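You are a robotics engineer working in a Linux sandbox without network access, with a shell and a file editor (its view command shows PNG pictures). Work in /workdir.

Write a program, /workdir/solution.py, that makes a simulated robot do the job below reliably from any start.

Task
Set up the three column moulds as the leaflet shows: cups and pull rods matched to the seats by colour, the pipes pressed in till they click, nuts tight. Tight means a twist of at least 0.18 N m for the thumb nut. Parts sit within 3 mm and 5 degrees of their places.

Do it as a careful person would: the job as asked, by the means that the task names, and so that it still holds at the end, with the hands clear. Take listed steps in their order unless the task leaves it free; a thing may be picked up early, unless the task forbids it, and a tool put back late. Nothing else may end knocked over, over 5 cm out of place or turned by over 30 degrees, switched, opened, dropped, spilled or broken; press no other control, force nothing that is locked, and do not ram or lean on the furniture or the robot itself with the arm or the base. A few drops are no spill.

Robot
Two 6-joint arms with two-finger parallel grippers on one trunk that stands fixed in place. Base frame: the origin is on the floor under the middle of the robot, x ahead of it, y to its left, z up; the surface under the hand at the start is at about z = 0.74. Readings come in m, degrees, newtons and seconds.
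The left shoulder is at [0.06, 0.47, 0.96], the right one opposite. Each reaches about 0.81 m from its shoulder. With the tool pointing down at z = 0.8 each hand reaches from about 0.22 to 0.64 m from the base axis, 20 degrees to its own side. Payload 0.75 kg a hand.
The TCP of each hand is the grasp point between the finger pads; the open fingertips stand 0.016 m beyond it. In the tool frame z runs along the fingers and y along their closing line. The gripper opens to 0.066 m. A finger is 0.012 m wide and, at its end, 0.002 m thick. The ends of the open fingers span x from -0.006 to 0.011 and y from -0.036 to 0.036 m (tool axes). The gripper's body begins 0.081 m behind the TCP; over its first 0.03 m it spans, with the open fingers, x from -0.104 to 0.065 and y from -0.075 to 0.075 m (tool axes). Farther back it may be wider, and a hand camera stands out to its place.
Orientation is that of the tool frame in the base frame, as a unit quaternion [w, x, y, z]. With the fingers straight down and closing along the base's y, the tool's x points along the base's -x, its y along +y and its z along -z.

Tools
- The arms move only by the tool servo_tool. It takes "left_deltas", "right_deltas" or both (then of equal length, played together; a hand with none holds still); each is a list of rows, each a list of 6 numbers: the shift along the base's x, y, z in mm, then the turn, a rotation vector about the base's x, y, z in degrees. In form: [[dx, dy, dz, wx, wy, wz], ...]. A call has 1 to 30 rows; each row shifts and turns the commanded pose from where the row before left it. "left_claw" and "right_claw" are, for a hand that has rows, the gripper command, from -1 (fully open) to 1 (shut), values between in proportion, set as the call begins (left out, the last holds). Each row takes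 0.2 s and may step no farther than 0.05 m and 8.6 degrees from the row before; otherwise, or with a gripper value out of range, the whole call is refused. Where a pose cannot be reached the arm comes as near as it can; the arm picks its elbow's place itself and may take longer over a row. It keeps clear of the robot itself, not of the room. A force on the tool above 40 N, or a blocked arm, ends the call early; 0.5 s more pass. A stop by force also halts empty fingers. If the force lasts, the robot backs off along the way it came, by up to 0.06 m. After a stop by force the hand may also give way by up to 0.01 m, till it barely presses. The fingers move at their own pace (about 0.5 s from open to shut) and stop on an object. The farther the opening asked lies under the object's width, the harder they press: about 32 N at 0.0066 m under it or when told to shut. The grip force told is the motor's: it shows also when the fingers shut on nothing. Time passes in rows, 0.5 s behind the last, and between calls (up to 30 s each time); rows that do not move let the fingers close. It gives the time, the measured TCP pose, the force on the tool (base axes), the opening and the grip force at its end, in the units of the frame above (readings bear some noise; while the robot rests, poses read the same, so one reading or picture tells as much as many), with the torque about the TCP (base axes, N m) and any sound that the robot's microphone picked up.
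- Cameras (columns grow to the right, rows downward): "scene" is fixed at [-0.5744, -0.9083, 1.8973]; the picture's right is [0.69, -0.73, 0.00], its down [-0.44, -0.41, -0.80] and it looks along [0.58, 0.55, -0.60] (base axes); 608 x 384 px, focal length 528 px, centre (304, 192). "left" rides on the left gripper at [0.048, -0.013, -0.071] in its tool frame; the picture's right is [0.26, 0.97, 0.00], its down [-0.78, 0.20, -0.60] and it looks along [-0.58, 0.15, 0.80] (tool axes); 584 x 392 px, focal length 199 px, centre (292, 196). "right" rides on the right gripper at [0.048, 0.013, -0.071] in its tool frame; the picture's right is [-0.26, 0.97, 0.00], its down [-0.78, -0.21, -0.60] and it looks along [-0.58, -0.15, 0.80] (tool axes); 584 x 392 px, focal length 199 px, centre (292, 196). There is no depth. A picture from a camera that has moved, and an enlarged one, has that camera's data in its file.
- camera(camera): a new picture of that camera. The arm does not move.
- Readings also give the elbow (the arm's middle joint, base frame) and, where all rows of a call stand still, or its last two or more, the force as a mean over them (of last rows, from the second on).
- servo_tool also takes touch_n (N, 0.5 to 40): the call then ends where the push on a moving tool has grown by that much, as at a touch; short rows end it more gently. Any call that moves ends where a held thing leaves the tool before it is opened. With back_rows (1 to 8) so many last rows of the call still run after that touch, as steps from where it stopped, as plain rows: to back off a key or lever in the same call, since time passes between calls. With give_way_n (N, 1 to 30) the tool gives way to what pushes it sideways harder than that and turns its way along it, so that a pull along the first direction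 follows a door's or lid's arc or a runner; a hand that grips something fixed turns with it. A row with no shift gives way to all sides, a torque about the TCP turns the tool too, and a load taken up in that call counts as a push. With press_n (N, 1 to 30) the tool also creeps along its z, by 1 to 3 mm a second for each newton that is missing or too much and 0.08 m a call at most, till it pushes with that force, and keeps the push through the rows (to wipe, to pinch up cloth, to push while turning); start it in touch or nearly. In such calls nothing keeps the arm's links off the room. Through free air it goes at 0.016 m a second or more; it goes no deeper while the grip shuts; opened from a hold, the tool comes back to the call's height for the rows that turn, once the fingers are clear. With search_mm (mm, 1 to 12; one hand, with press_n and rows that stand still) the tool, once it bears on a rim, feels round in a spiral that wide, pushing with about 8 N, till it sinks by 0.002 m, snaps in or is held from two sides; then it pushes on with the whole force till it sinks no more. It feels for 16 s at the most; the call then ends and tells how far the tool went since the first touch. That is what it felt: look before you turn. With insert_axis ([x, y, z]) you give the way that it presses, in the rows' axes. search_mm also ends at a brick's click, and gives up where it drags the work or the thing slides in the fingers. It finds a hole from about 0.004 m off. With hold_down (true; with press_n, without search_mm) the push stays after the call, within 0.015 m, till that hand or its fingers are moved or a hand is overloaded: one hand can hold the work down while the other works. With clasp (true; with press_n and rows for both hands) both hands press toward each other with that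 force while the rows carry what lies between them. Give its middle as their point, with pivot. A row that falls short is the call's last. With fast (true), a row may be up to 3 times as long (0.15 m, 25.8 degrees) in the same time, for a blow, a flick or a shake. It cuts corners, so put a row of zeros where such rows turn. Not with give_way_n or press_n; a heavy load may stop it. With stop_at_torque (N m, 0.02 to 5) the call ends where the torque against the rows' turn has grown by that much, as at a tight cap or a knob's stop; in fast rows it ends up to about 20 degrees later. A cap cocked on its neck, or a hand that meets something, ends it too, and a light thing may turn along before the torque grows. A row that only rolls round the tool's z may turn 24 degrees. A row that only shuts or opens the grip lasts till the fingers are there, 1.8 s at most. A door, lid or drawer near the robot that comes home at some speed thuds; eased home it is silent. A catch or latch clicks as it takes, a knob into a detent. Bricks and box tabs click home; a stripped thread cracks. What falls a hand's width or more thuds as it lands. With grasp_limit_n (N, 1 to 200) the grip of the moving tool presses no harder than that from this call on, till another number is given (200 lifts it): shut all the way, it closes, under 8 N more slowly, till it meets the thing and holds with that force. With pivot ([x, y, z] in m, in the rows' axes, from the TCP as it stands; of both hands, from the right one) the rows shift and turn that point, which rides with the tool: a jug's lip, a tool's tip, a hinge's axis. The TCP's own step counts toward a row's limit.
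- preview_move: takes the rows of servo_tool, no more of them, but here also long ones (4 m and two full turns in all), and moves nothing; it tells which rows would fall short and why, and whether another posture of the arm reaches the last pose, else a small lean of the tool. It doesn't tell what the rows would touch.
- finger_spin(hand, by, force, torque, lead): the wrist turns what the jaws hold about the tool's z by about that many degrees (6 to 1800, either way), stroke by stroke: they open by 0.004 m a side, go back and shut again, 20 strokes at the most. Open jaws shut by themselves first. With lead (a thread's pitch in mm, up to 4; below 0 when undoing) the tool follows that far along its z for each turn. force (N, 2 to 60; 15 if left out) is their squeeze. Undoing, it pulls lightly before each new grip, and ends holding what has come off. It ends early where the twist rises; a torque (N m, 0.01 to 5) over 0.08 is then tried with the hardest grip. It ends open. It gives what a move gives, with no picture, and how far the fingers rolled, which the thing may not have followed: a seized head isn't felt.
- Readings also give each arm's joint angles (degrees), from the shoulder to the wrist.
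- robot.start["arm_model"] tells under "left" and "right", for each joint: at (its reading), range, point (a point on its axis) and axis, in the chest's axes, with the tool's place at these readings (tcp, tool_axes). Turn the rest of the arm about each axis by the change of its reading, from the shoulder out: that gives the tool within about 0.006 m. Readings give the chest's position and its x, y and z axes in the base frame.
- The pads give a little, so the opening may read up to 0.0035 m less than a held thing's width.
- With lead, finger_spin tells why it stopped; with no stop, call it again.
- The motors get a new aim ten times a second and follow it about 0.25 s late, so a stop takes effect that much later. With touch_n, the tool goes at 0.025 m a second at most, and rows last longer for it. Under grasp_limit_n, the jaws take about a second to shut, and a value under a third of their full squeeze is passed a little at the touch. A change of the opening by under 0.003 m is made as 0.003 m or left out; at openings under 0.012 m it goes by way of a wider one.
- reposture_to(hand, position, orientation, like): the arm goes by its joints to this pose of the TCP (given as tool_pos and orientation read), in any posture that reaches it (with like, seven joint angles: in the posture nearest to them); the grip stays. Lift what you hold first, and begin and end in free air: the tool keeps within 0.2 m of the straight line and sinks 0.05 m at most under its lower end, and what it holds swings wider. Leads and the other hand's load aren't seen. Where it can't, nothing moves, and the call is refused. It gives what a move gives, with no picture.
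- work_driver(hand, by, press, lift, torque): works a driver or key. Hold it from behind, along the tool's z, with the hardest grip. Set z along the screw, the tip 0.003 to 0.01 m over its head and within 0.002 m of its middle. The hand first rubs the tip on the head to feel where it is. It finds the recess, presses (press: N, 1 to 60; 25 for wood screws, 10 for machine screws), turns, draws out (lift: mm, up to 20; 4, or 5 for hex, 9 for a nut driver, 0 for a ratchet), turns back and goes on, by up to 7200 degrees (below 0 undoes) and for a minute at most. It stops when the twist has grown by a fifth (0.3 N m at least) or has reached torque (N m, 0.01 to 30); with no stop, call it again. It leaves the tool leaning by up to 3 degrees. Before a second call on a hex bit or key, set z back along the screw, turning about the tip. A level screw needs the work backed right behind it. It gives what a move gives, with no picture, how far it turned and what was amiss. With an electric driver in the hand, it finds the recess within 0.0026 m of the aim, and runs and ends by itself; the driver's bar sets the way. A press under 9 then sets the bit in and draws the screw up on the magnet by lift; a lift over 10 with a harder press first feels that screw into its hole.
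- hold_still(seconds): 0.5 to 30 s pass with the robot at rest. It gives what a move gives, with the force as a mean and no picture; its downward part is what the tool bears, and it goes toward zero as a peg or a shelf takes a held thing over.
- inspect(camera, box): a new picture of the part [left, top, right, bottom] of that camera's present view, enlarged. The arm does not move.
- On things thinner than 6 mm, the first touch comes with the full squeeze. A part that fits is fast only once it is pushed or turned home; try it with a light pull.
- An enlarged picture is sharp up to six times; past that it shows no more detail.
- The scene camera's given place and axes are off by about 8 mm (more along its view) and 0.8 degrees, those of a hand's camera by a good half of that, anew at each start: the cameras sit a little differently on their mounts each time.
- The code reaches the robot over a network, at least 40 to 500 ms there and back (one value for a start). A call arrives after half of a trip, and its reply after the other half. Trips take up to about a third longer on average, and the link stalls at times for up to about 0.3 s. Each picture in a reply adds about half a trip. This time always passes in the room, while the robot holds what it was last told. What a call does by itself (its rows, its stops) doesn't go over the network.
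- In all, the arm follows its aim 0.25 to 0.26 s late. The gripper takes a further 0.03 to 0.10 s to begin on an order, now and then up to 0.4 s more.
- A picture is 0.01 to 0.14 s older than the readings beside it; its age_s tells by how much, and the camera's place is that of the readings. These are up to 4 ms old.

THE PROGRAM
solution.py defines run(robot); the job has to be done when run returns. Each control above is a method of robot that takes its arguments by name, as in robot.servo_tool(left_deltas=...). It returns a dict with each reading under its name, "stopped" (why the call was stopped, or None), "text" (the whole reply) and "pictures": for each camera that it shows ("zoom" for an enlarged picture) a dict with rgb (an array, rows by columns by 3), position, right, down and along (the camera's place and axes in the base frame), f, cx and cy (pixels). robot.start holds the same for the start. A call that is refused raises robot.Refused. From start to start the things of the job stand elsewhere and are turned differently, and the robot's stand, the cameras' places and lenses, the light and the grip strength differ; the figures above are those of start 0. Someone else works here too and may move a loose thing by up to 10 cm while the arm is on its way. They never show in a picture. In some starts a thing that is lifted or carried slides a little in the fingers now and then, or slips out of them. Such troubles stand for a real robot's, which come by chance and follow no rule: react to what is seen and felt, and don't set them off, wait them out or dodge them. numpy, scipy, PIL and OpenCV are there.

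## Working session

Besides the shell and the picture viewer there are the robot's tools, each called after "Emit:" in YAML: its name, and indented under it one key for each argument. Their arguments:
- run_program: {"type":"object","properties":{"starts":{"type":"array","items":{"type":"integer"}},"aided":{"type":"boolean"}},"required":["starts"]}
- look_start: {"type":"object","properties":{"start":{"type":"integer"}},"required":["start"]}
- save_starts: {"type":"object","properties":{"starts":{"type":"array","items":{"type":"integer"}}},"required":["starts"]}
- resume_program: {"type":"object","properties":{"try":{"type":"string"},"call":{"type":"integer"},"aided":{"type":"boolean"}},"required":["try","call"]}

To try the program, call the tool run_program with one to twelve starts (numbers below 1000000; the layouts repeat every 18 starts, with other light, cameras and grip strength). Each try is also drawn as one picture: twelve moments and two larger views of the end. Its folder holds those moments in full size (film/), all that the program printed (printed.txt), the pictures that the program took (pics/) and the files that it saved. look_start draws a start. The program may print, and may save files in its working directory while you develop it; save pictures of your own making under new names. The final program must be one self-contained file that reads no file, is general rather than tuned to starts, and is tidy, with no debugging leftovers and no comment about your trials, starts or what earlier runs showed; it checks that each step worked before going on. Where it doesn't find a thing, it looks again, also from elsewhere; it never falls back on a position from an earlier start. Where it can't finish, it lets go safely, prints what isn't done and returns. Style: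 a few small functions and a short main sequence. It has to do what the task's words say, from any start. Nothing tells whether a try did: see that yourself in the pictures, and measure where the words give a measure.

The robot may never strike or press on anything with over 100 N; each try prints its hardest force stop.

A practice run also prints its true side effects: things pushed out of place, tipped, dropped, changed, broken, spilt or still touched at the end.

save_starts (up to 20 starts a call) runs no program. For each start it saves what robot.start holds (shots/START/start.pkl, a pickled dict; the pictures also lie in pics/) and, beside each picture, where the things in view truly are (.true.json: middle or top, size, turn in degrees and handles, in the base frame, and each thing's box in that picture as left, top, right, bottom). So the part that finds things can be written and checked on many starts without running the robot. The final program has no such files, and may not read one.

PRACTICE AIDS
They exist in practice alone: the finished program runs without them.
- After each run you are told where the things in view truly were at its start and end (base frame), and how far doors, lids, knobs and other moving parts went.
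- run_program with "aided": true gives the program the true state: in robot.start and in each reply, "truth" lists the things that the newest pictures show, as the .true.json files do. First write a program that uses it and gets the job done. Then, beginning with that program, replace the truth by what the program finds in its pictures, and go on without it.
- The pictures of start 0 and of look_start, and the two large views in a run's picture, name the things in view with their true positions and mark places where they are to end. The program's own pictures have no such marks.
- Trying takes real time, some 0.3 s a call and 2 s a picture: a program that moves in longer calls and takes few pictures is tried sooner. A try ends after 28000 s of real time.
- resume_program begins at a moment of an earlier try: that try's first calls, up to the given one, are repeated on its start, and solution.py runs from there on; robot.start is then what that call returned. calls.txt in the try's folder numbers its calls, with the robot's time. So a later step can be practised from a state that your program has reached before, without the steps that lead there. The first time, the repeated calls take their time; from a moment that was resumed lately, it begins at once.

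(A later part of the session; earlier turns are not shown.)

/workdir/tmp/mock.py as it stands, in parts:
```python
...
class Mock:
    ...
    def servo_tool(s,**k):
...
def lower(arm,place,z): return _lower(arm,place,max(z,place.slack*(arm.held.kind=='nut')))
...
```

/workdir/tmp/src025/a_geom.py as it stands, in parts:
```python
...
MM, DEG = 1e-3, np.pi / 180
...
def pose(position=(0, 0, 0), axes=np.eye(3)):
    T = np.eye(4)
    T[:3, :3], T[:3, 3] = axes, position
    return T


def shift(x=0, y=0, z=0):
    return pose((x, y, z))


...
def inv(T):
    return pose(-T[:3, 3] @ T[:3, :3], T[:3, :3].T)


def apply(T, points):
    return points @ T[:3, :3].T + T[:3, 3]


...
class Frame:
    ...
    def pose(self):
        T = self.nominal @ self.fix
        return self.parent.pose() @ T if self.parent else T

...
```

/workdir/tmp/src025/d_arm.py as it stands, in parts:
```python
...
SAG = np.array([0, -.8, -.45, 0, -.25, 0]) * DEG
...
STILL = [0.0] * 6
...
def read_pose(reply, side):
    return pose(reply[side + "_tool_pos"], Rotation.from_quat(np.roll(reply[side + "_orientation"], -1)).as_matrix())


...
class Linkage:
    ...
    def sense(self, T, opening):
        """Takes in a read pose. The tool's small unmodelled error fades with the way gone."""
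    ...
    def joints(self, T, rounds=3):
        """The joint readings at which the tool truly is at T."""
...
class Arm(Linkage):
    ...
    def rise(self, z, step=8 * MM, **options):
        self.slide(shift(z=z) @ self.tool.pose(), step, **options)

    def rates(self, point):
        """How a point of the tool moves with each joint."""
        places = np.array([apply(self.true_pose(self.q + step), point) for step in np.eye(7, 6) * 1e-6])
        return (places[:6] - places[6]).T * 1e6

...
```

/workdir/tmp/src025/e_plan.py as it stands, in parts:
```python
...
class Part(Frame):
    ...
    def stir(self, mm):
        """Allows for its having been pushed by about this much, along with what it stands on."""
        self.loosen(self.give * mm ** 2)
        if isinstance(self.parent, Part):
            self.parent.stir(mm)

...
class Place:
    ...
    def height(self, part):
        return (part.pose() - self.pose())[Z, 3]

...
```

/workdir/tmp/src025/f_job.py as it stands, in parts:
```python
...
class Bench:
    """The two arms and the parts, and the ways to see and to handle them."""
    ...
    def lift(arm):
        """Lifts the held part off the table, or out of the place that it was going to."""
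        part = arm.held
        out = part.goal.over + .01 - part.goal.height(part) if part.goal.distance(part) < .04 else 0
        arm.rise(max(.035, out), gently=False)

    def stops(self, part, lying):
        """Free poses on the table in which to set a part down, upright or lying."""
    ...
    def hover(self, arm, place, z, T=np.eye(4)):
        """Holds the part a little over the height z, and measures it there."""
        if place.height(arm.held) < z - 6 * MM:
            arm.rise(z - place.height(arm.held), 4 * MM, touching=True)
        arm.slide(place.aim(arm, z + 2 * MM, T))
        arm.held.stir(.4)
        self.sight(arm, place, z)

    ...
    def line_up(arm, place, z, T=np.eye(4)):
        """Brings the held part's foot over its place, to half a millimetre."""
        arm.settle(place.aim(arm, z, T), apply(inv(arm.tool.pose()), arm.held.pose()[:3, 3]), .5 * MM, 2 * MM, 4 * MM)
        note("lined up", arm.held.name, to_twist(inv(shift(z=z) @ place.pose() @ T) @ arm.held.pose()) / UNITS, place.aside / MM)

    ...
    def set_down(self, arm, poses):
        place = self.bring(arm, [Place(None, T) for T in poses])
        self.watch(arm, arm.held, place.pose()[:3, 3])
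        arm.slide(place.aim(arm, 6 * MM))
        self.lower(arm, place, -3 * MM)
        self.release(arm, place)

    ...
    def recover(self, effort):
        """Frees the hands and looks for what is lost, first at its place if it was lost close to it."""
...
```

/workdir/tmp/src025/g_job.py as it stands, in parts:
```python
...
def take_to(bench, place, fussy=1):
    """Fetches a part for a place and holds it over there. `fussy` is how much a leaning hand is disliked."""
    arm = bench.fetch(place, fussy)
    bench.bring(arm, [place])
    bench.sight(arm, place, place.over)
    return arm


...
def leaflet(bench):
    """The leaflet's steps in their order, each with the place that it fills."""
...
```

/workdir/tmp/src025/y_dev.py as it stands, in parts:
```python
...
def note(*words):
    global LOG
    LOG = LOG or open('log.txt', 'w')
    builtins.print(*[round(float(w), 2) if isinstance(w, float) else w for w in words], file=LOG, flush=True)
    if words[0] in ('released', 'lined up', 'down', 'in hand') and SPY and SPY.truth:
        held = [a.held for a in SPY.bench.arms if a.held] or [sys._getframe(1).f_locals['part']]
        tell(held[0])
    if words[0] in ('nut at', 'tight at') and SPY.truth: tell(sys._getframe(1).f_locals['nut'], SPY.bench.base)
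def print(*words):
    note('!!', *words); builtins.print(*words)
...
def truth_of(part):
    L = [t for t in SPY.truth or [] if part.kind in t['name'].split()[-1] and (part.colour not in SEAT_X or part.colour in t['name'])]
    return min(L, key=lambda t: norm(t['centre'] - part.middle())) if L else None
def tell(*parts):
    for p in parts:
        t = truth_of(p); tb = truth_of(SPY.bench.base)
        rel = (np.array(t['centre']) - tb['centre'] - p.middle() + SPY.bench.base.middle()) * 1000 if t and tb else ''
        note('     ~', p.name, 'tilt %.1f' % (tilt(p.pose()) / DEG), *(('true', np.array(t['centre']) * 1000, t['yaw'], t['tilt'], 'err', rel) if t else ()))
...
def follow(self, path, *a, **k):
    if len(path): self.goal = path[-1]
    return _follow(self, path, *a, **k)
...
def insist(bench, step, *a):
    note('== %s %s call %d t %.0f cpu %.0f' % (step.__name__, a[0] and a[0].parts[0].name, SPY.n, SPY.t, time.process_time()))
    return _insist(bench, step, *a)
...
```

```bash
cd /workdir; cat src/g_job.py src/y_dev.py src/y_scen.py; cat build lg
```

```text
# ---------------------------------------------------------------- the job

def take_to(bench, place, fussy=1):
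    """Fetches a part for a place and holds it over there. `fussy` is how much a leaning hand is disliked."""
    arm = bench.fetch(place, fussy)
    bench.bring(arm, [place])
    bench.sight(arm, place, place.over)
    return arm


def put_in(bench, place):
    if not place.part:
        arm = take_to(bench, place)
        if place.over > place.entry:
            bench.line_up(arm, place, place.over + 5 * MM)
        bench.enter(arm, place)
        bench.release(arm, place)


def press(arm, point):
    """Presses straight down with this point of the tool, harder and harder, till something snaps."""
    start = apply(arm.tool.pose(), point)
    q = arm.q
    for force in (6, 10, 14, 17, 20, 23, 26, 30):
        way = apply(arm.tool.pose(), point) - start
        if "snap" in arm.heard or way[Z] < -6 * MM:
            break
        q = q + arm.joints(shift(*-.7 * way[:2]) @ arm.tool.pose()) - arm.q
        arm.push(q, point, force)
        note("pressed", force, (apply(arm.tool.pose(), point) - start) / MM, arm.heard)
    arm.push(arm.q, point, 0)


def press_rim(bench, pipe):
    """Presses a pipe home with the shut fingertips set across its rim."""
    room, tip = Room(bench.parts, pipe), np.array([3.5, 0, 16]) * MM
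    options = [(*room.best_spin(arm, pipe.pose(), pipe.spins(), touch, 0, .04), lean, arm, touch)
               for lean in np.arange(0, 50, 10) * DEG for arm in bench.arms
               for touch in [shift(20.7 * MM, 0, pipe.height) @ turn(Y, np.pi - lean) @ pose(-tip)]]
    _, spin, _, arm, touch = min(options, key=lambda option: option[0] + 8 * option[2] ** 2)
    if spin is not None:
        bench.travel(arm, pipe.pose() @ turn(Z, spin) @ shift(z=.03) @ touch, 0)
        bench.watch(arm, pipe, apply(pipe.pose(), [0, 0, pipe.height]))
        arm.settle(pipe.pose() @ turn(Z, spin) @ shift(z=6 * MM) @ touch, tip, .7 * MM, 2 * MM, 3 * MM)
        arm.heard = ""
        arm.slide(pipe.pose() @ turn(Z, spin) @ shift(z=-4 * MM) @ touch, 3 * MM, touching=True)
        press(arm, tip)
        pipe.clicked = "snap" in arm.heard
        arm.rise(.04)


def put_pipe(bench, place):
    if not place.part:
        arm = take_to(bench, place, fussy=2)
        bench.enter(arm, place)
        press(arm, apply(inv(arm.tool.pose()) @ arm.held.pose(), [0, 0, arm.held.grip_heights[0]]))
        place.on.part.loosen(spread((1, 1, 0), 0))
        bench.release(arm, place)
    for _ in range(3):
        if not place.part.clicked:
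            press_rim(bench, place.part)


def fit_to_pipes(pipes, place):
    """The brace's shift and turn from its place that suit the tops of the pipes as they stand."""
    tops = [apply(inv(place.pose()) @ pipe.pose(), [0, 0, pipe.height]) for pipe in pipes]
    x, y, _ = np.array(sorted(tops, key=lambda top: top[X])).T
    seats = np.array(list(SEAT_X.values())) * MM
    note("tops", np.c_[x - seats, y].ravel() / MM)
    return shift(((x - seats).min() + (x - seats).max()) / 2, y.mean()) @ turn(Z, (y[2] - y[0]) / np.ptp(seats))


def put_brace(bench, place):
    """The near edges of the holes go down past the pipes' rims first and draw the pipes into line."""
    if place.part:
        return
    arm, near = take_to(bench, place), -np.sign(place.pose()[X, Y])
    fit = fit_to_pipes(bench.pipes, place)

    def rolled(aside, up, deg):
        return place.over + up * MM, fit @ shift(0, near * aside * MM) @ turn(X, -near * deg * DEG)

    for _ in range(7):
        bench.hover(arm, place, *rolled(2.5, 8, 8))
        fit = fit_to_pipes(bench.pipes, place)
        bench.line_up(arm, place, *rolled(2.5, 8, 8))
        for way in ((2.5, -2, 8), (-1, -5, 8), (0, -9, 0), (0, -12, 0)):
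            arm.slide(place.aim(arm, *rolled(*way)), 2 * MM, touching=True)
            note("rolling", way, place.height(arm.held) / MM - place.over / MM)
        for pipe in bench.pipes:
            pipe.parent.loosen(spread((1, 1, 0), .2))
        bench.brace.loosen(spread((0, 0, 2), (4, 0, 0)))
        if place.height(arm.held) < place.over - 5 * MM:
            bench.enter(arm, place)
            return bench.release(arm, place)
    raise Trouble("the brace does not go over the pipes")


def plan_strokes(bench, nut, place):
    """The arm, the grip, the last spin and the length of the best strokes for turning a nut."""
    room, spins, options = Room(bench.parts, nut), np.arange(24) * 15 * DEG, []
    for arm in bench.arms:
        for lean, grip in nut.grips():
            if 0 <= lean < 50 * DEG:
                costs = np.array([room.best_spin(arm, place.pose(), [spin], grip, nut.gape(), .02)[0] for spin in spins])
                options += [(np.roll(costs, -i)[:n + 1].max() + 4 * (lean / (30 * DEG)) ** 2 - 1.3 * np.log2(n),
                             arm, grip, spins[i], spins[n]) for i in range(24) for n in (3, 6, 9, 12)]
    cost, *plan = min(options, key=lambda option: option[0])
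    note("strokes", cost, plan[0].side, tilt(plan[1] @ turn(Y, np.pi)) / DEG, plan[3] / DEG)
    if cost == np.inf:
        raise Trouble("no arm can turn the nut")
    return plan


def tighten(bench, nut, place):
    """Runs a nut down stroke by stroke, and feels for its seat in small steps over the last part of the way."""
    arm, grip, last, length = plan_strokes(bench, nut, place)
    twists, steps, unseen = [], round(length / (7.5 * DEG)), 0

    def at(spin, sink=0):
        return place.pose() @ shift(z=place.height(nut) - sink) @ turn(Z, spin) @ grip

    def start():
        most = last + length + 6 * DEG
        return most - (most - heading(inv(place.pose()) @ nut.pose())) % (45 * DEG)

    def measure():
        nut.loosen(spread((.2, .2, .5), (.2, .2, 6)))
        bench.base.stir(.7)
        fit = bench.watch(arm, nut, nut.middle())
        note("nut at", to_twist(inv(place.pose()) @ nut.pose()) / UNITS)
        if fit.quality < SEEN:
            nut.place = place.part = None
            nut.lose()
            raise Trouble("a nut is not on its stud")

    nut.loosen(spread((0, 0, .3), (0, 0, 8)))
    bench.approach(arm, nut, lambda: at(start()))
    for stroke in range(round(16 * 2 * np.pi / length)):
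        arm.settle(at(start()), PAD, 1.5 * MM, 2 * MM, 3 * MM)
        spins = np.linspace(start(), last, steps + 1)[1:]
        sinks = (start() - spins) / (2 * np.pi) * PITCH * MM
        free = int((place.height(nut) - sinks > NEAR_SEAT).sum())
        for k, some in enumerate(filter(len, [spins[:free], *spins[free:, None]])):
            arm.follow([arm.joints(at(spin, MM)) for spin in some], 0, wait=3 * (k == 0), gently=False, touching=True)
            twists.append(arm.twist())
            note("turned", stroke, k, place.height(nut) / MM, twists[-1], arm.opening / MM, to_twist(inv(at(some[-1])) @ arm.tool.pose()) / UNITS)
            if len(some) == 1 and np.median(twists + [-.1, 0]) - twists[-1] > TIGHT:
                nut.fix = nut.fix @ turn(Z, some[-1] - start())
                arm.push(arm.q, PAD, 0)
                arm.grip(nut.gape())
                arm.rise(.04)
                measure()
                note("tight at", place.height(nut) / MM)
                if place.height(nut) > 1.5 * MM:
                    raise Trouble("a nut sticks above its seat")
                return
        nut.fix = nut.fix @ turn(Z, last - start()) @ shift(z=-sinks[-1] * (place.height(nut) > 0))
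        arm.follow([arm.joints(at(spin)) for spin in np.linspace(last, start(), steps + 1)[1:]], nut.gape(), wait=3)
        unseen += length
        if unseen > 260 * DEG:
            unseen = 0
            measure()
    raise Trouble("a nut does not tighten")


NEAR_SEAT, TIGHT = 1.15 * MM, .32


def put_nut(bench, place):
    put_in(bench, place)
    tighten(bench, place.part, place)


def leaflet(bench):
    """The leaflet's steps in their order, each with the place that it fills."""
    def seat(x, z):
        return shift(x * MM, ROW_Y * MM, z * MM)

    def far_first(parts):
        """The seats' colours, from the farthest from these parts to the nearest."""
        y = np.mean([part.middle()[Y] for part in parts])
        return sorted(SEAT_X, key=lambda colour: -abs(cups[colour].pose()[Y, 3] - y))

    base = Place(None, np.eye(4))
    base.part, pipe_top = bench.base, SEAT_FLOOR + PIPE_STOP + PIPE_LENGTH
    cups = {colour: Place(base, seat(x, SEAT_FLOOR), [bench.cups[colour]], RING_TOP - SEAT_FLOOR) for colour, x in SEAT_X.items()}
    pipes = {colour: Place(cups[colour], shift(z=PIPE_STOP * MM), bench.pipes, CUP_HEIGHT - PIPE_STOP, slack=1.5, play=1)
             for colour in far_first(bench.pipes)}
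    brace = Place(base, seat(0, SHOULDER), [bench.brace], STUD_TOP - SHOULDER, over=pipe_top - SHOULDER, play=.3)
    nuts = [Place(base, seat(x, SHOULDER + BRACE_THICK), bench.nuts, STUD_TOP - SHOULDER - BRACE_THICK, slack=6, play=.3)
            for x in POST_X]
    rods = [Place(pipes[colour], np.eye(4), [bench.rods[colour]], PIPE_LENGTH) for colour in far_first(bench.rods.values())]
    collars = [Place(pipes[colour], shift(z=(PIPE_LENGTH - SPIGOT) * MM), bench.collars, SPIGOT,
                     over=ROD_LENGTH - PIPE_LENGTH + SPIGOT) for colour in far_first(bench.collars)]
    stages = ((put_in, cups.values()), (put_pipe, pipes.values()), (put_brace, [brace]), (put_nut, nuts),
              (put_in, rods), (put_in, collars))
    return [(step, place) for step, places in stages for place in places]


def find_parts(bench, _):
    bench.search()
    if not bench.base.known:
        raise Trouble("the base is not in sight")


def insist(bench, step, place):
    """Does a step and tells whether it worked. After trouble it frees the hands, looks for what is lost and goes again."""
    for effort in range(9):
        try:
            if effort:
                bench.recover(effort)
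            step(bench, place)
            return True
        except (Trouble, bench.arms[0].robot.Refused, np.linalg.LinAlgError) as trouble:
            print("Trouble:", trouble)
    return False


def withdraw(bench, _):
    for arm in list(bench.away):
        if arm.held:
            bench.empty(arm)
        bench.park(arm)


def report(bench, finished):
    """Looks the stand over from both sides and prints what is not done."""
    fits = bench.look(bench.arms, points=np.r_[bench.base.points(), bench.base.points() + [0, 0, .1]], others=len(bench.parts))[1]
    missing = [part.name for part in bench.parts[1:] if not part.place or fits[part].count > 40 and fits[part].quality < .2]
    unheard = sum(not pipe.clicked for pipe in bench.pipes if pipe.place)
    if missing:
        print("Not in place:", ", ".join(missing))
    if unheard:
        print("Pipes that were not heard to click:", unheard)
    print("The three moulds are set up." if finished and not missing and not unheard else "The job is not finished.")


def run(robot):
    bench = Bench(robot)
    finished = insist(bench, find_parts, None) and all(insist(bench, step, place) for step, place in leaflet(bench))
    insist(bench, withdraw, None)
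    report(bench, finished)
# ---- development only
import pickle, time, os, sys, builtins, traceback
np.set_printoptions(suppress=True, linewidth=200, precision=1)
LOG = SPY = None
def note(*words):
    global LOG
    LOG = LOG or open('log.txt', 'w')
    builtins.print(*[round(float(w), 2) if isinstance(w, float) else w for w in words], file=LOG, flush=True)
    if words[0] in ('released', 'lined up', 'down', 'in hand') and SPY and SPY.truth:
        held = [a.held for a in SPY.bench.arms if a.held] or [sys._getframe(1).f_locals['part']]
        tell(held[0])
    if words[0] in ('nut at', 'tight at') and SPY.truth: tell(sys._getframe(1).f_locals['nut'], SPY.bench.base)
def print(*words):
    note('!!', *words); builtins.print(*words)
class Spy:
    def __init__(s, robot):
        s.r, s.start, s.Refused, s.n, s.truth = robot, robot.start, robot.Refused, 0, robot.start.get('truth')
        s.f = open('calls.pkl', 'wb'); s.bench = None; s.t = 0
    def __getattr__(s, name):
        def call(**k):
            r = getattr(s.r, name)(**k); s.n += 1; s.truth = r.get('truth', s.truth); s.t = r.get('t', s.t)
            side = k.get('hand') or ('left' if 'left_deltas' in k else 'right')
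            arm = s.bench and s.bench.arms[side == 'right']
            pickle.dump(dict(n=s.n, name=name, k=k, r={a: b for a, b in r.items() if a not in ('pictures',)}, cmd=arm and arm.command, side=side), s.f); s.f.flush()
            if name not in ('camera', 'inspect'):
                extra = {a: b for a, b in r.items() if not a.startswith(('left_', 'right_', 'chest')) and b and a not in ('t', 'text', 'pictures', 'truth') and 'joints allow' not in a}
                opts = {a: (len(b) if a.endswith('deltas') else round(b, 2) if isinstance(b, float) else b) for a, b in k.items()}
                note('   #%d t%.0f' % (s.n, r['t']), name if name != 'servo_tool' else '', opts, np.array(r[side + '_tool_pos']) * 1000, 'miss', '[%s]' % ' '.join('%.2f' % v for v in (inverse(side, read_pose(r, side)) - arm.goal) / DEG) if arm and hasattr(arm, 'goal') else '', 'F', r.get(side + '_mean force', r[side + '_force']), 'o', '%.1f' % (r[side + '_opening'] * 1000), extra or '')
            return r
        return call
def true_pose(t):
    return pose(t['centre']) @ turn(Z, t['yaw'] * DEG) @ turn(X, np.pi / 2 * (t['tilt'] > 80)) @ shift(z=-t['size'][2] / 2)
def truth_of(part):
    L = [t for t in SPY.truth or [] if part.kind in t['name'].split()[-1] and (part.colour not in SEAT_X or part.colour in t['name'])]
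    return min(L, key=lambda t: norm(t['centre'] - part.middle())) if L else None
def tell(*parts):
    for p in parts:
        t = truth_of(p); tb = truth_of(SPY.bench.base)
        rel = (np.array(t['centre']) - tb['centre'] - p.middle() + SPY.bench.base.middle()) * 1000 if t and tb else ''
        note('     ~', p.name, 'tilt %.1f' % (tilt(p.pose()) / DEG), *(('true', np.array(t['centre']) * 1000, t['yaw'], t['tilt'], 'err', rel) if t else ()))
_follow = Arm.follow
def follow(self, path, *a, **k):
    if len(path): self.goal = path[-1]
    return _follow(self, path, *a, **k)
Arm.follow = follow
_look = Bench.look
def look(self, arms, *a, **k):
    SPY.bench = self
    views, fits = _look(self, arms, *a, **k)
    F = [f for f in fits.values() if f.quality]
    note('   look #%d' % SPY.n, *[arm.side for arm in arms], ' '.join('%s:%.2f/%s(%.1f)' % (f.thing.kind[:3], f.quality, '+'.join(str(o.count) for o in f.outlines), norm(f.change[:3]) / MM) for f in F))
    for i, view in enumerate(views):
        im, n = np.ascontiguousarray(view.rgb.astype(np.uint8)[..., ::-1]), SPY.n + i + 1 - len(views)
        for f in F:
            for o in f.outlines:
                for u in o.pixels if o.view is view else []: cv2.circle(im, tuple(int(x * 16) for x in u), 8, (255, 0, 255) if f.quality > .35 else (0, 255, 255), -1, cv2.LINE_AA, 4)
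        cv2.putText(im, '%d' % n, (5, 385), 0, .6, (0, 255, 255), 2); cv2.imwrite('v%04d.jpg' % n, im)
    return views, fits
Bench.look = look
_insist = insist
def insist(bench, step, *a):
    note('== %s %s call %d t %.0f cpu %.0f' % (step.__name__, a[0] and a[0].parts[0].name, SPY.n, SPY.t, time.process_time()))
    return _insist(bench, step, *a)
_run = run
def run(robot):
    global SPY
    SPY = Spy(robot)
    pickle.dump({**robot.start, 'pictures': {k: {a: b for a, b in p.items() if a != 'rgb'} for k, p in robot.start['pictures'].items()}}, open('start.pkl', 'wb'))
    try: _run(SPY)
    except Exception: print(traceback.format_exc()[-900:])
    import resource; note('== end call %d t %.0f cpu %.0f mem %.0f' % (SPY.n, SPY.t, time.process_time(), resource.getrusage(0).ru_maxrss / 1000))
# ---- development only: rehearsals of the recovery steps
START = int(os.getcwd().split('start')[-1]) if 'start' in os.getcwd() else -1
DROPS = {50: ['cup', 'collar'], 46: ['rod'], 48: ['nut', 'brace']}.get(START, [])
SKIP = [1] * (START == -7)
_travel = Bench.travel
def travel(self, arm, T, opening=None):
    if arm.held and arm.held.kind in DROPS and norm((T - arm.tool.pose())[:2, 3]) > .05 and sys._getframe(2).f_code.co_name == 'take_to':
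        DROPS.remove(arm.held.kind); note('!! rehearsed drop', arm.held.name)
        _travel(self, arm, shift(*(T - arm.tool.pose())[:3, 3] * (.4, .4, .6)) @ arm.tool.pose())
        arm.grip(FULL_OPENING); arm.grip(0)
    return _travel(self, arm, T, opening)
Bench.travel = travel
_press = press
def press(arm, point):
    if SKIP: SKIP.pop(); note('!! press left out'); return
    return _press(arm, point)
#!/bin/bash
# ./build [files]: concatenates the sources into solution.py
cd /workdir/src; { echo 'import os; os.environ["OMP_NUM_THREADS"]=os.environ["OPENBLAS_NUM_THREADS"]="1"'; cat [a-x]_*.py "$@"; } > ../solution.py; python3 -m py_compile ../solution.py
#!/bin/bash
grep -vE '^(t:|left_|right_|chest)' runs/$1/log.txt | sed -E "s/\{'left_deltas': /L/;s/\{'right_deltas': /R/;s/'(left|right)_claw'/c/;s/ miss \[[^]]*\]/${MISS:+&}/;s/  +/ /g;s/\[ /[/g" | cut -c1-${W:-200}
```

```bash
cd /workdir; ps aux | grep snap | head; cat tmp/snap.py; cat tmp/at.py; cat tmp/q3.py; ls runs/025_start{46,47,50}/*.pkl; cat tmp/s1.out
```

```text
agent    28009  0.0  0.0   4320  2648 ?        S    11:00   0:00 grep snap
# replays a run with its own solution.py; writes states.pkl: the estimator's state before every look
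import sys,os,json,glob,pickle,tempfile
run_=sys.argv[1]; D=f'/workdir/runs/{run_}'
src=open(D+'/solution.py').read()
os.chdir(tempfile.mkdtemp(suffix='_'+run_)); exec(src)
from PIL import Image
def loadpic(p):
    d=json.load(open(p[:-4]+'.json')); d={k:np.array(v) if isinstance(v,list) else v for k,v in d.items()}; d['rgb']=np.array(Image.open(p).convert('RGB')); d['path']=p; return d
CALLS=[];f=open(D+'/calls.pkl','rb')
while 1:
    try:CALLS.append(pickle.load(f))
    except EOFError:break
PICS=sorted((p for p in glob.glob(D+'/pics/*.png') if int(os.path.basename(p).split('_')[0])>0),key=lambda p:int(os.path.basename(p).split('_')[0]))
class Replay:
    Refused=RuntimeError
    def __init__(s):
        s.start=pickle.load(open(D+'/start.pkl','rb'))
        for k in ('left','right'): s.start['pictures'][k]=loadpic(D+f'/pics/000_{k}.png')
        s.i=0;s.p=0
    def __getattr__(s,name):
        def call(**k):
            c=CALLS[s.i];s.i+=1
            assert c['name']==name,(c['n'],name)
            if name=='servo_tool':
                key=[x for x in k if x.endswith('deltas')][0]
                assert abs(np.sum(k[key],0)-np.sum(c['k'][key],0)).max()<.3,('diverged',c['n'])
            r=dict(c['r'])
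            if name in('camera','inspect'): r['pictures']={k['camera'] if name=='camera' else 'zoom':loadpic(PICS[s.p])};s.p+=1
            return r
        return call
cv2.imwrite=lambda *a:0;builtins.print,_p=(lambda *a,**k:0),builtins.print
OUT=open(D+'/states.pkl','wb');_l=Bench.look;RP=Replay()
def look(self,arms,first=(),points=None,others=0):
    F=Frame.frames;ix=lambda f:f and F.index(f);p0=RP.p;fr=sys._getframe(1);who=[]
    while fr and len(who)<4: who.append(fr.f_code.co_name);fr=fr.f_back
    st=dict(frames=[dict(parent=ix(f.parent),nominal=f.nominal,fix=f.fix,**({k:getattr(f,k) for k in('known','give','upset','home')}|dict(place=bool(f.place)) if isinstance(f,Part) else {})) for f in F],
            cov=Frame.cov.copy(),arms=[(a.q,a.opening,ix(a.held)) for a in self.arms],sides=[a.side for a in arms],first=[ix(p) for p in first],others=others,who=who)
    out=_l(self,arms,first,points,others)
    st.update(n=SPY.n,pics=PICS[p0:RP.p],truth=SPY.truth,fits={ix(p):(f.quality,f.count) for p,f in out[1].items()});pickle.dump(st,OUT)
    return out
Bench.look=look
run(RP);OUT.close()
_p(run_,'replayed',SPY.n,'of',len(CALLS))
# loads recorded states into the present code
import sys,json,pickle,time,os,glob
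os.makedirs('/workdir/tmp/at',exist_ok=True);os.chdir('/workdir/tmp/at');exec(open('/workdir/solution.py').read())
from PIL import Image
np.set_printoptions(suppress=True,linewidth=200,precision=1)
def note(*w): pass
Bench.look=_look
def loadpic(p):
    d=json.load(open(p[:-4]+'.json')); d={k:np.array(v) if isinstance(v,list) else v for k,v in d.items()}; d['rgb']=np.array(Image.open(p).convert('RGB')); return d
def states(run):
    f=open(f'/workdir/runs/{run}/states.pkl','rb')
    while 1:
        try: yield pickle.load(f)
        except (EOFError,pickle.UnpicklingError): return
NEXT=[]
def photo(self,points=None):
    p=NEXT.pop(0);self.sense(camera_pose(p)@inv(self.camera.nominal),self.opening);return p
Arm.photograph=photo
def bench(run):
    class R: Refused=Exception
    R.start=pickle.load(open(f'/workdir/runs/{run}/start.pkl','rb'))
    for k in SHOULDERS: R.start['pictures'][k]=loadpic(f'/workdir/runs/{run}/pics/000_{k}.png')
    Frame.frames,Frame.cov=[],np.zeros((0,0));NEXT[:]=[R.start['pictures'][k] for k in SHOULDERS]
    return Bench(R)
def restore(b,st):
    F=Frame.frames
    for a,(q,o,h) in zip(b.arms,st['arms']): a.q=q;a.opening=None;a.sense(forward(a.side,q),o);a.held=h and F[h]
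    for f,d in zip(F,st['frames']):
        for k,v in d.items(): setattr(f,k,(None if v is None else F[v]) if k=='parent' else v)
    Frame.cov=st['cov'].copy();NEXT[:]=[loadpic(p) for p in st['pics']]
    return [b.arms[s=='right'] for s in st['sides']],[F[i] for i in st['first']]
def relook(b,st):
    arms,first=restore(b,st);return b.look(arms,first,None,st['others'])
def tr(part,st):
    L=[t for t in st['truth'] or [] if part.kind in t['name'].split()[-1] and (part.colour not in SEAT_X or part.colour in t['name'])]
    return min(L,key=lambda t:norm(t['centre']-part.middle())) if L else None
def err(b,part,st):
    t,tb=tr(part,st),tr(b.base,st)
    return (np.array(t['centre'])-tb['centre']-part.middle()+b.base.middle())/MM if t and tb else np.full(3,np.nan)
def draw(views,fits,path,k=2):
    ims=[]
    for view in views:
        im=cv2.resize(np.ascontiguousarray(view.rgb.astype(np.uint8)[...,::-1]),None,fx=k,fy=k,interpolation=cv2.INTER_CUBIC)
        for f in fits:
            for o in f.outlines if f.quality else []:
                if o.view is view:
                    off,w=o.match(2)
                    for u,d,ww in zip(o.pixels,off,w): cv2.circle(im,tuple(int(((x+.5)*k-.5)*16) for x in u),20,(0,255,0) if ww>.5 and abs(d)<1.3 else (0,0,255),-1,cv2.LINE_AA,4)
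        ims.append(im)
    cv2.imwrite(path,np.hstack(ims))
exec(open('/workdir/tmp/at.py').read())
run_,kind,x,y=sys.argv[1],sys.argv[2],float(sys.argv[3]),float(sys.argv[4]);n0=int(sys.argv[5]);most=int(sys.argv[6])
b=bench(run_);k=0
for st in states(run_):
    if 'search' in st['who'][:2] and st['n']>n0:
        views,fits=relook(b,st)
        lost=[p for p in b.parts if not p.known and p.kind==kind]
        if not lost: continue
        p=lost[0];v=views[0];t0=time.time()
        sh=v.shows(apply(inv(v.camera.pose()),np.array([x*MM,y*MM,.755])))
        f=spot(v,p,True)
        builtins.print(st['n'],st['sides'],'shown' if sh else '-',p.upset,' | '.join('%.2f %s %.0f%s'%(m,mid/MM,tilt(T)/DEG,' TRUE' if norm(mid[:2]/MM-[x,y])<30 else '') for m,mid,T,_ in f[:3]),'%.0fs'%(time.time()-t0))
        k+=1
        if k>=most: break
runs/025_start46/calls.pkl
runs/025_start46/start.pkl
runs/025_start46/states.pkl
runs/025_start47/calls.pkl
runs/025_start47/start.pkl
runs/025_start47/states.pkl
runs/025_start50/calls.pkl
runs/025_start50/start.pkl
025_start46 replayed 1174 of 1174
```

```bash
cd /workdir; cat tmp/ep.py; python3 tmp/ep.py 025 brace nut 2>&1 | head -90
```

```text
# per grip episode: lean, tries, success, mean estimation error (true - est) in radial/tangential of the arm
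import sys,re,glob,numpy as np
np.set_printoptions(precision=1,suppress=True)
vec=lambda s:np.array(s.split(),float)
rows=[]
for d in sorted(glob.glob(f'/workdir/runs/{sys.argv[1]}_start*'),key=lambda s:int(s.split('start')[1])):
    L=open(d+'/log.txt').read().split('\n');cur=None
    for i,l in enumerate(L):
        if l.startswith('fetch'):
            m=re.search(r"fetch (.*?) [\d.]+ \('(\w)\w+', (-?\d+)\)",l);cur=dict(st=d.split('start')[1],kind=m[1].split()[-1],side=m[2],lean=int(m[3]),errs=[],ok=0,n=0);rows.append(cur)
        elif l.startswith('lined up') and cur:
            cur['n']+=1
            m=re.search(r'true \[(.*?)\].*err \[(.*?)\]',L[i+1])
            if m:
                p,e=vec(m[1]),vec(m[2]);r=p[:2]-[60,470 if cur['side']=='l' else -470];r/=np.linalg.norm(r)
                cur['errs'].append([e[:2]@r,e[1]*r[0]-e[0]*r[1],e[2]])
        elif l.startswith('released') and cur and cur['n'] and not cur.get('x'): cur['ok']=1
        elif l.startswith('!!') and cur: cur['x']=1
for kind in sys.argv[2:]:
    print(kind)
    for r in sorted(rows,key=lambda r:r['lean']):
        if r['kind']==kind and r['errs']: print('  ',r['st'],r['side'],r['lean'],'n',r['n'],'ok' if r['ok'] else 'FAIL',np.mean(r['errs'],0))
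brace
   38 r 0 n 2 ok [-2.1 -1.5 -0.1]
   39 r 0 n 7 FAIL [-0.8  0.6  0.1]
   39 r 0 n 3 ok [-0.5  0.7  0.2]
   47 r 0 n 7 FAIL [-1.4  0.4  0.2]
   47 r 0 n 3 ok [-1.  -1.3  0. ]
   48 r 0 n 2 ok [ 0.4 -0.  -0.1]
   49 r 0 n 5 ok [-0.8  0.2 -0.4]
   51 r 0 n 5 ok [0.7 1.  0. ]
   53 r 0 n 4 ok [-0.8  1.2  0. ]
   39 r 12 n 9 FAIL [1.3 1.2 0.7]
   40 r 12 n 9 FAIL [0.7 0.  0.3]
   42 r 12 n 2 ok [0.7 0.1 0.2]
   45 r 12 n 10 FAIL [0.9 0.1 0.3]
   50 r 12 n 2 ok [-1.1 -1.9  0.1]
   51 r 12 n 9 FAIL [ 1.5 -0.2  0.5]
   51 r 12 n 9 FAIL [1.5 0.  0.4]
   40 r 24 n 9 FAIL [ 0.9 -0.3  0.1]
   40 r 24 n 2 ok [ 1.  -0.3  0.2]
   45 r 24 n 9 FAIL [1.1 0.2 0.3]
   45 r 24 n 2 ok [ 0.8 -0.5  0.6]
nut
   38 r 0 n 1 ok [0.2 0.  0.8]
   39 r 0 n 1 ok [-2.9  1.6 -0.2]
   40 r 0 n 1 ok [0.3 0.3 0.2]
   47 r 0 n 1 ok [ 0.7 -1.2  0.7]
   48 r 0 n 1 ok [-0.5  0.3  0. ]
   50 r 0 n 1 ok [-0.9  1.6  0.7]
   51 r 0 n 1 ok [-0.7  1.2  0.6]
   53 r 0 n 1 ok [-0.   0.9 -0.2]
   45 r 12 n 1 ok [-0.6 -0.1  0.7]
   49 r 12 n 1 ok [-0.4  1.7  1.2]
   40 l 24 n 1 ok [-0.5 -0.   0.4]
   45 l 24 n 1 ok [0.6 0.8 0.3]
   47 l 24 n 1 ok [-1.2 -0.8 -0.6]
   49 l 24 n 1 ok [0.4 1.2 0.3]
   50 l 24 n 4 ok [1.2 0.7 0.2]
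   51 l 24 n 1 ok [ 0.8  0.6 -0.2]
   38 r 36 n 1 ok [-0.3  1.1  0. ]
   47 l 36 n 8 FAIL [-0.9 -0.8 -0.4]
   50 l 36 n 8 FAIL [ 0.9 -0.   0.1]
   53 l 36 n 1 ok [0.2 1.  0.3]
   39 r 48 n 3 ok [ 2.9 -1.9  0.2]
   42 r 60 n 8 ok [ 2.9 -3.3 -0.6]
   48 l 60 n 1 ok [-0.7  0.7 -0.3]
```

```bash
cd /workdir; W=170 ./lg 025_start45 | awk '/== put_brace/,/== put_nut/' | grep -v "look #" | sed -n 18,100p
```

```text
tops [0.4 0.6 0.8 -0.1 -0.7 0.2]
 #299 t510 R11} [525.1 -135.8 912.8] F [11.8, 7.2, -1.5] o 57.2 
tops [0.4 0.6 0.8 -0.2 -0.7 0.1]
 #302 t513 R7} [522.9 -136.9 913.2] F [-2.7, -1.9, -3.3] o 57.2 
 #303 t515 R5} [523. -136.7 913.7] F [-1.4, -2.1, -3.9] o 57.2 
 #304 t516 R4} [523. -136.4 914.8] F [-2.4, -2.2, -3.9] o 57.2 
 #305 t518 R5} [523.1 -136.2 915.2] F [-2.3, -2.2, -3.3] o 57.2 
lined up brace [0.3 -0. 2.2 -0.8 -0.3 -0.2] [0. 0.]
 ~ brace tilt 7.2 true [525. -103. 903.] 89.0 7 err [0.3 0.3 0.2]
 #306 t521 R13} [525.2 -133.7 907. ] F [4.4, 4.0, 0.3] o 57.2 
rolling (2.5, -2, 8) 2.46
 #307 t524 R10} [527.5 -132.5 907.2] F [-8.86, -5.42, 3.33] o 57.2 
rolling (-1, -5, 8) 2.81
 #308 t527 R13} [530. -132.3 905.2] F [-7.3, -3.8, 4.9] o 57.2 
rolling (0, -9, 0) 0.94
 #309 t530 R13} [530.3 -132. 905. ] F [-8.9, -5.7, 6.7] o 57.2 
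rolling (0, -12, 0) 1.08
 #310 t533 R10} [532.4 -130.8 912.5] F [5.7, 3.9, -0.3] o 57.2 
 #311 t535 R11} [524.5 -134.4 912.9] F [10.9, 7.3, -1.3] o 57.2 
tops [0.4 0.6 -0.2 0.8 -0.9 0.2]
 #314 t539 R7} [524. -134.6 912.2] F [10.0, 6.4, -1.9] o 57.2 
 #315 t540 R4} [523.9 -134.6 912.4] F [9.9, 6.6, -1.4] o 57.2 
 #316 t542 R5} [523.1 -136.4 912.1] F [0.5, 0.3, -3.7] o 57.2 
 #317 t544 R9} [523.4 -134. 912. ] F [10.3, 7.8, -1.3] o 57.2 
 #318 t546 R7} [523. -135.2 911.9] F [10.0, 7.5, -0.7] o 57.2 
 #319 t548 R4} [523. -135.3 912. ] F [9.8, 8.6, -0.8] o 57.2 
 #320 t549 R4} [523.8 -136.4 912.4] F [6.2, 4.2, -2.5] o 57.2 
lined up brace [0.4 0.4 -0.8 -0.1 -0.4 -0.2] [0. 0.]
 ~ brace tilt 7.9 true [526. -103. 900.] 89.0 8 err [0.1 0.1 0.1]
 #321 t552 R11} [524.1 -137.2 905.9] F [-0.7, 0.0, 2.0] o 57.2 
rolling (2.5, -2, 8) 0.75
 #322 t554 R9} [525.9 -137.5 900.5] F [-4.3, -3.0, -0.2] o 57.2 
rolling (-1, -5, 8) -4.67
 #323 t557 R11} [527.4 -138.3 896.4] F [-10.8, -6.4, -1.3] o 57.2 
rolling (0, -9, 0) -8.59
 #324 t559 R8} [528.4 -137.8 895.7] F [-4.9, -3.2, 0.2] o 57.2 
rolling (0, -12, 0) -9.13
 #325 t561 R8} [526.7 -138.1 891.8] F [-6.9, -2.9, -0.3] o 57.2 
 #328 t565 R7} [527.1 -138. 891.1] F [-10.1, -8.0, -1.5] o 57.2 
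 #329 t567 R7} [528.5 -136.9 891.6] F [-7.1, -5.1, -0.1] o 57.2 
 #330 t568 R5} [528.8 -136.7 891.5] F [-1.8, -1.9, 0.2] o 57.2 
 #331 t570 R5} [527.8 -136.1 891.4] F [-0.8, -1.4, -0.2] o 57.2 
lined up brace [-0.1 -0.1 3.3 0.2 0.1 -0.2] [0. -0.]
 ~ brace tilt 0.2 true [528. -102. 880.] 89.0 0 err [0.1 0.9 0.7]
 #332 t572 R10} [529.3 -135.3 883.7] F [1.5, 0.4, 8.2] o 57.2 
lowered brace 14.0 [1.7 1.1 22.3]
 #333 t575 R10} [527.4 -136. 887.7] F [-7.1, -5.7, -2.6] o 57.2 
 #336 t578 R6} [527.5 -136.1 887.9] F [-8.0, -4.9, -2.1] o 57.2 
 #337 t579 R5} [527.7 -136.1 888.1] F [-8.1, -5.0, -1.3] o 57.2 
 #338 t581 R4} [528.3 -135.7 889.8] F [-4.5, -3.3, -1.2] o 57.2 
 #339 t582 R5} [528.4 -135.7 889.7] F [-5.5, -3.0, -1.9] o 57.2 
 #340 t584 R4} [528.5 -135.8 889.7] F [-3.2, -1.3, -0.4] o 57.2 
 #341 t585 R4} [528.5 -135.8 889.6] F [-3.4, -2.3, -0.9] o 57.2 
 #342 t586 R4} [529.3 -137.2 889.4] F [-2.6, -1.6, -1.3] o 57.2 
lined up brace [1. 1.1 1. 0.1 -0.6 0.1] [0. -0.]
 ~ brace tilt 0.6 true [530. -103. 877.] 89.0 1 err [0.9 1. 0. ]
 #343 t589 R10} [530.2 -135.8 883.8] F [5.0, 2.4, 9.4] o 57.2 
lowered brace 14.0 [2.2 0.5 22. ]
 #344 t592 R11} [527.9 -136.4 887. ] F [1.2, 0.8, -4.5] o 57.2 
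 #347 t595 R7} [529. -136. 888.1] F [7.2, 3.6, -2.3] o 57.2 
 #348 t596 R3} [529.1 -136. 888.3] F [6.3, 3.4, -1.8] o 57.2 
 #349 t598 R5} [527.8 -136.9 890.4] F [-4.9, -2.6, -3.0] o 57.2 
 #350 t599 R3} [528. -136.8 890.7] F [-4.7, -2.9, -3.0] o 57.2 
 #351 t600 R5} [528.3 -136.4 892.4] F [-4.3, -2.2, -2.5] o 57.2 
lined up brace [-0.1 -0.2 4.3 -0.2 -0.2 0.5] [0. -0.]
 ~ brace tilt 0.3 true [529. -103. 881.] 90.0 0 err [1.2 -0.1 0.7]
 #352 t603 R11} [530.1 -135.2 883.5] F [0.7, 0.5, 10.6] o 57.2 
lowered brace 14.0 [2. 1.5 22.2]
 #353 t606 R11} [528.7 -137.6 884.8] F [5.5, 3.5, -2.6] o 57.2 
 #356 t609 R6} [529. -137.3 886. ] F [4.3, 2.3, -3.7] o 57.2 
 #357 t611 R6} [529.7 -136.4 887.3] F [9.0, 6.4, -2.4] o 57.2 
 #358 t612 R5} [529.7 -136.5 887.7] F [9.0, 5.8, -2.5] o 57.2 
 #359 t614 R5} [529.6 -136.5 887.8] F [9.0, 6.3, -1.4] o 57.2 
 #360 t616 R5} [528.9 -137.3 888.1] F [7.5, 5.7, -1.7] o 57.2 
lined up brace [0.7 0.9 0.3 0.5 0.2 -0.2] [0.8 -0.9]
 ~ brace tilt 0.5 true [530. -103. 876.] 89.0 1 err [1.2 0.7 -0.3]
 #361 t618 R10} [529. -137.5 882.3] F [0.6, 0.8, 2.7] o 57.2 
lowered brace 14.0 [1.1 -0.8 21.1]
 #362 t621 R9} [527. -137.6 890.6] F [-8.3, -5.8, -1.4] o 57.2 
 #365 t624 R6} [526.4 -136.7 891.2] F [-8.6, -6.6, -1.4] o 57.2 
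 #366 t625 R6} [527. -135.9 892.7] F [-9.1, -5.8, -1.4] o 57.2 
 #367 t628 R8} [529. -135.8 889.7] F [-4.8, -3.5, -0.8] o 57.2 
 #368 t629 R6} [527.4 -136.2 887.8] F [-7.9, -5.2, -1.1] o 57.2 
```

```bash
cd /workdir; cat > src/z_rub.py <<'EOF'
# ---- development only: ways of rubbing a part into its hole
START = int(os.getcwd().split('start')[-1]) if 'start' in os.getcwd() else 0
R2 = np.random.default_rng(START)
def rub_builtin(arm, place):
    arm.reply = arm.robot.servo_tool(**{arm.side + "_deltas": [STILL] * 2}, press_n=8, search_mm=4, insert_axis=[0, 0, -1])
    arm.sense(read_pose(arm.reply, arm.side), arm.reply[arm.side + "_opening"])
    note('   text', arm.reply['text'].replace('\n', ' | ')[-330:] if R2.uniform() < .15 else '')
    arm.command = arm.q + SAG
def spiral(r0, r1, turns=2.5, n=26):
    a = np.linspace(0, turns * 2 * np.pi, n); r = np.linspace(r0, r1, n)
    return np.c_[r * np.cos(a), r * np.sin(a)] * MM
def rub_wrist(arm, place):
    foot = apply(inv(arm.tool.pose()), arm.held.pose()[:3, 3])
    way = place.pose()[:3, 3] + [*place.aside, place.entry - 7 * MM] - arm.held.pose()[:3, 3]
    q = arm.joints(pose(way) @ arm.tool.pose()); K = np.linalg.inv(arm.rates(foot)[:2, 3:5])
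    for r0, r1 in ((1.5, 4), (4, 6.5)):
        arm.follow([q + np.r_[0, 0, 0, K @ xy, 0] for xy in spiral(r0, r1)], gently=False, touching=True)
        note('   rubbed', r1, (arm.held.pose() - place.pose())[:3, 3] / MM)
        if place.height(arm.held) < place.entry - 2 * MM: break
def rub_arm(arm, place):
    way = place.pose()[:3, 3] + [*place.aside, place.entry - 7 * MM] - arm.held.pose()[:3, 3]
    T = pose(way) @ arm.tool.pose()
    for r0, r1 in ((1.5, 4), (4, 6.5)):
        arm.follow([arm.joints(shift(*xy) @ T) for xy in spiral(r0, r1)], gently=False, touching=True)
        note('   rubbed', r1, (arm.held.pose() - place.pose())[:3, 3] / MM)
        if place.height(arm.held) < place.entry - 2 * MM: break
def trials(bench, place, n):
    arm = take_to(bench, place, 2); part = arm.held; k = START
    for i in range(n):
        a = R2.uniform(0, 6.28); place.aside = R2.uniform(1, 2.2) * MM * np.array([np.cos(a), np.sin(a)])
        bench.hover(arm, place, place.entry + 4.5 * MM)
        bench.line_up(arm, place, place.entry + 4.5 * MM)
        h = bench.lower(arm, place, place.entry - 8 * MM); tell(part, bench.base)
        how, t0 = 'plain', SPY.t
        if h > place.entry - 2 * MM:
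            f = (rub_builtin, rub_wrist, rub_arm)[k % 3]; k += 1; how = f.__name__
            f(arm, place); h = place.height(part); tell(part, bench.base)
        t = truth_of(part)
        note('RESULT', part.kind, arm.side, how, (h - place.entry) / MM, SPY.t - t0, t and t['centre'][2] * 1000, t and t['tilt'])
        if h < place.entry - 2 * MM: arm.rise(place.entry + 6 * MM - h, 4 * MM, touching=True)
        part.stir(1); bench.base.stir(1)
    bench.lift(arm); bench.set_down(arm, [part.home] if part is bench.brace else bench.stops(part, False))
def _run(robot):
    bench = Bench(robot)
    insist(bench, find_parts, None)
    steps = [place for _, place in leaflet(bench)]
    brace, nuts = steps[6], steps[7:9]
    brace.over = brace.entry
    for place, n in ((brace, 7), (max(nuts, key=lambda p: p.pose()[Y, 3] * (1 if START % 3 else -1)), 7)):
        try: trials(bench, place, n)
        except Trouble as e:
            print(e)
            try: bench.recover(1)
            except Trouble as e: print(e)
    insist(bench, withdraw, None)
EOF
./build y_dev.py z_rub.py; cat tmp/mk; pkill -f snap.py; sleep 1; pkill -f snap.py; sleep 1; pkill -f snap.py; ps aux | grep -c snap; cat tmp/mock.py | head -70
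```

```text
#!/bin/bash
cd /workdir; ./build y_dev.py && (timeout 550 python3 tmp/mock.py 0 1 2 3 4 5 6 7 8 2>&1 | cut -c1-330 | head -20 > tmp/o1 & timeout 550 python3 tmp/mock.py 9 10 11 12 13 14 15 16 17 2>&1 | cut -c1-330| head -20 > tmp/o2; wait; cat tmp/o1 tmp/o2)
1
# kinematic mock: no vision, no contact. Catches code errors and planning failures.
import sys,json,pickle,time,os
os.makedirs('/workdir/tmp/m%s'%sys.argv[1],exist_ok=True);os.chdir('/workdir/tmp/m%s'%sys.argv[1]);exec(open('/workdir/solution.py').read())
class Mock:
    Refused=RuntimeError
    def __init__(s,st):
        s.start=pickle.load(open(f'/workdir/shots/{st}/start.pkl','rb'));s.t=0;s.n=0
        s.T={k:forward(k,inverse(k,read_pose(s.start,k))+SAG) for k in SHOULDERS};s.o=dict(left=.066,right=.066)
    def servo_tool(s,**k):
        r=dict(stopped=None,text='',heard='snap' if s.n%9 else '');s.n+=1
        for side in SHOULDERS:
            for row in k.get(side+'_deltas',[]):
                assert norm(row[:3])<50 and norm(row[3:])<8.6
                T=s.T[side];s.T[side]=pose(T[:3,3]+np.array(row[:3])*MM,from_twist(np.r_[0,0,0,np.array(row[3:])*DEG])[:3,:3]@T[:3,:3]);s.t+=.2
            b=SPY.bench;arm=b.arms[side=='right'];q=inverse(side,s.T[side])-SAG
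            q-=np.clip(arm.command-SAG-arm.goal,-PLAY,PLAY) if hasattr(arm,'goal') else 0
            T=forward(side,q);near=min(b.parts,key=lambda p:norm(apply(p.pose(),[0,0,p.grip_heights[0]])-T[:3,3])-.07*(p.kind=='brace' and not p.place))
            if side+'_deltas' in k and ((q<LOWEST-.05)|(q>HIGHEST+.05)).any(): OUT[-1]=OUT[-1].rstrip('!')+'!'
            if side+'_claw' in k:
                assert -1<=k[side+'_claw']<=1
                s.o[side]=(1-k[side+'_claw'])/2*.066 or near.width-MM
            tq=-.5*(near.kind=='nut' and near.place is not None and near.place.height(near)<.6*MM)*T[:3,Z]
            r.update({side+'_tool_pos':T[:3,3],side+'_orientation':np.roll(Rotation.from_matrix(T[:3,:3]).as_quat(),1),side+'_opening':s.o[side],side+'_force':[0,0,0],side+'_torque':tq.tolist(),side+'_gripper_force':30})
        s.t+=.7;r['t']=s.t;return r
class F: quality=.8;count=100;merit=lambda:.8
def look(self,arms,first=(),points=None,others=0):
    SPY.bench=self;SPY.r.t+=len(arms);return [None]*len(arms),{p:F for p in self.parts if p.known}
Bench.look=look
def find(self,arm,view,part,anyhow):
    for t in THINGS:
        if t['name'].split()[-1]==part.kind and (part.colour not in SEAT_X or part.colour in t['name']):
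            THINGS.remove(t);part.lay(true_pose(t));part.known=True;return
    if part.kind=='rod': part.lay(shift(.6,-.4,TRAY));part.known=True
Bench.find=find
_lower=Bench.lower
def lower(arm,place,z): return _lower(arm,place,max(z,place.slack*(arm.held.kind=='nut')))
Bench.lower=staticmethod(lower)
_path=Room.path
def path(self,arm,goal,balls):
    P=_path(self,arm,goal,balls);g=min(self.clearance(arm,arm.true_pose(q),q,balls) for a,b in zip([arm.q]+P,P) for q in np.linspace(a,b,20))
    if g<.004: OUT.append('GAP%.0f(%.0f,%.0f)'%tuple(1000*x for x in (g,self.clearance(arm,arm.true_pose(arm.q),arm.q,balls),self.clearance(arm,arm.true_pose(goal),goal,balls))))
    return P
Room.path=path
_note=note
def note(*w):
    if w[0]=='fetch': OUT.append('%s:%s%s(%.0f)'%(w[1].split()[-1][:2],w[3] and '%s%.0f'%(w[3][0][0],w[3][1]),'R'*bool(w[4]),w[2]))
    if w[0]=='strokes': OUT.append('[%s%.0f/%.0f(%.0f)]'%(w[2][0],w[3],w[4],w[1]))
    _note(*w)
for st in map(int,sys.argv[1:]) if __name__=='__main__' else []:
    Frame.frames,Frame.cov=[],np.zeros((0,0));t0=time.time();OUT=['']
    THINGS=json.load(open(f'/workdir/shots/{st%18}/pics/000_scene.true.json'))['things']
    m=Mock(st);run(m);builtins.print(st,' '.join(OUT),'t%.0f cpu%.0f'%(m.t,time.time()-t0))
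```

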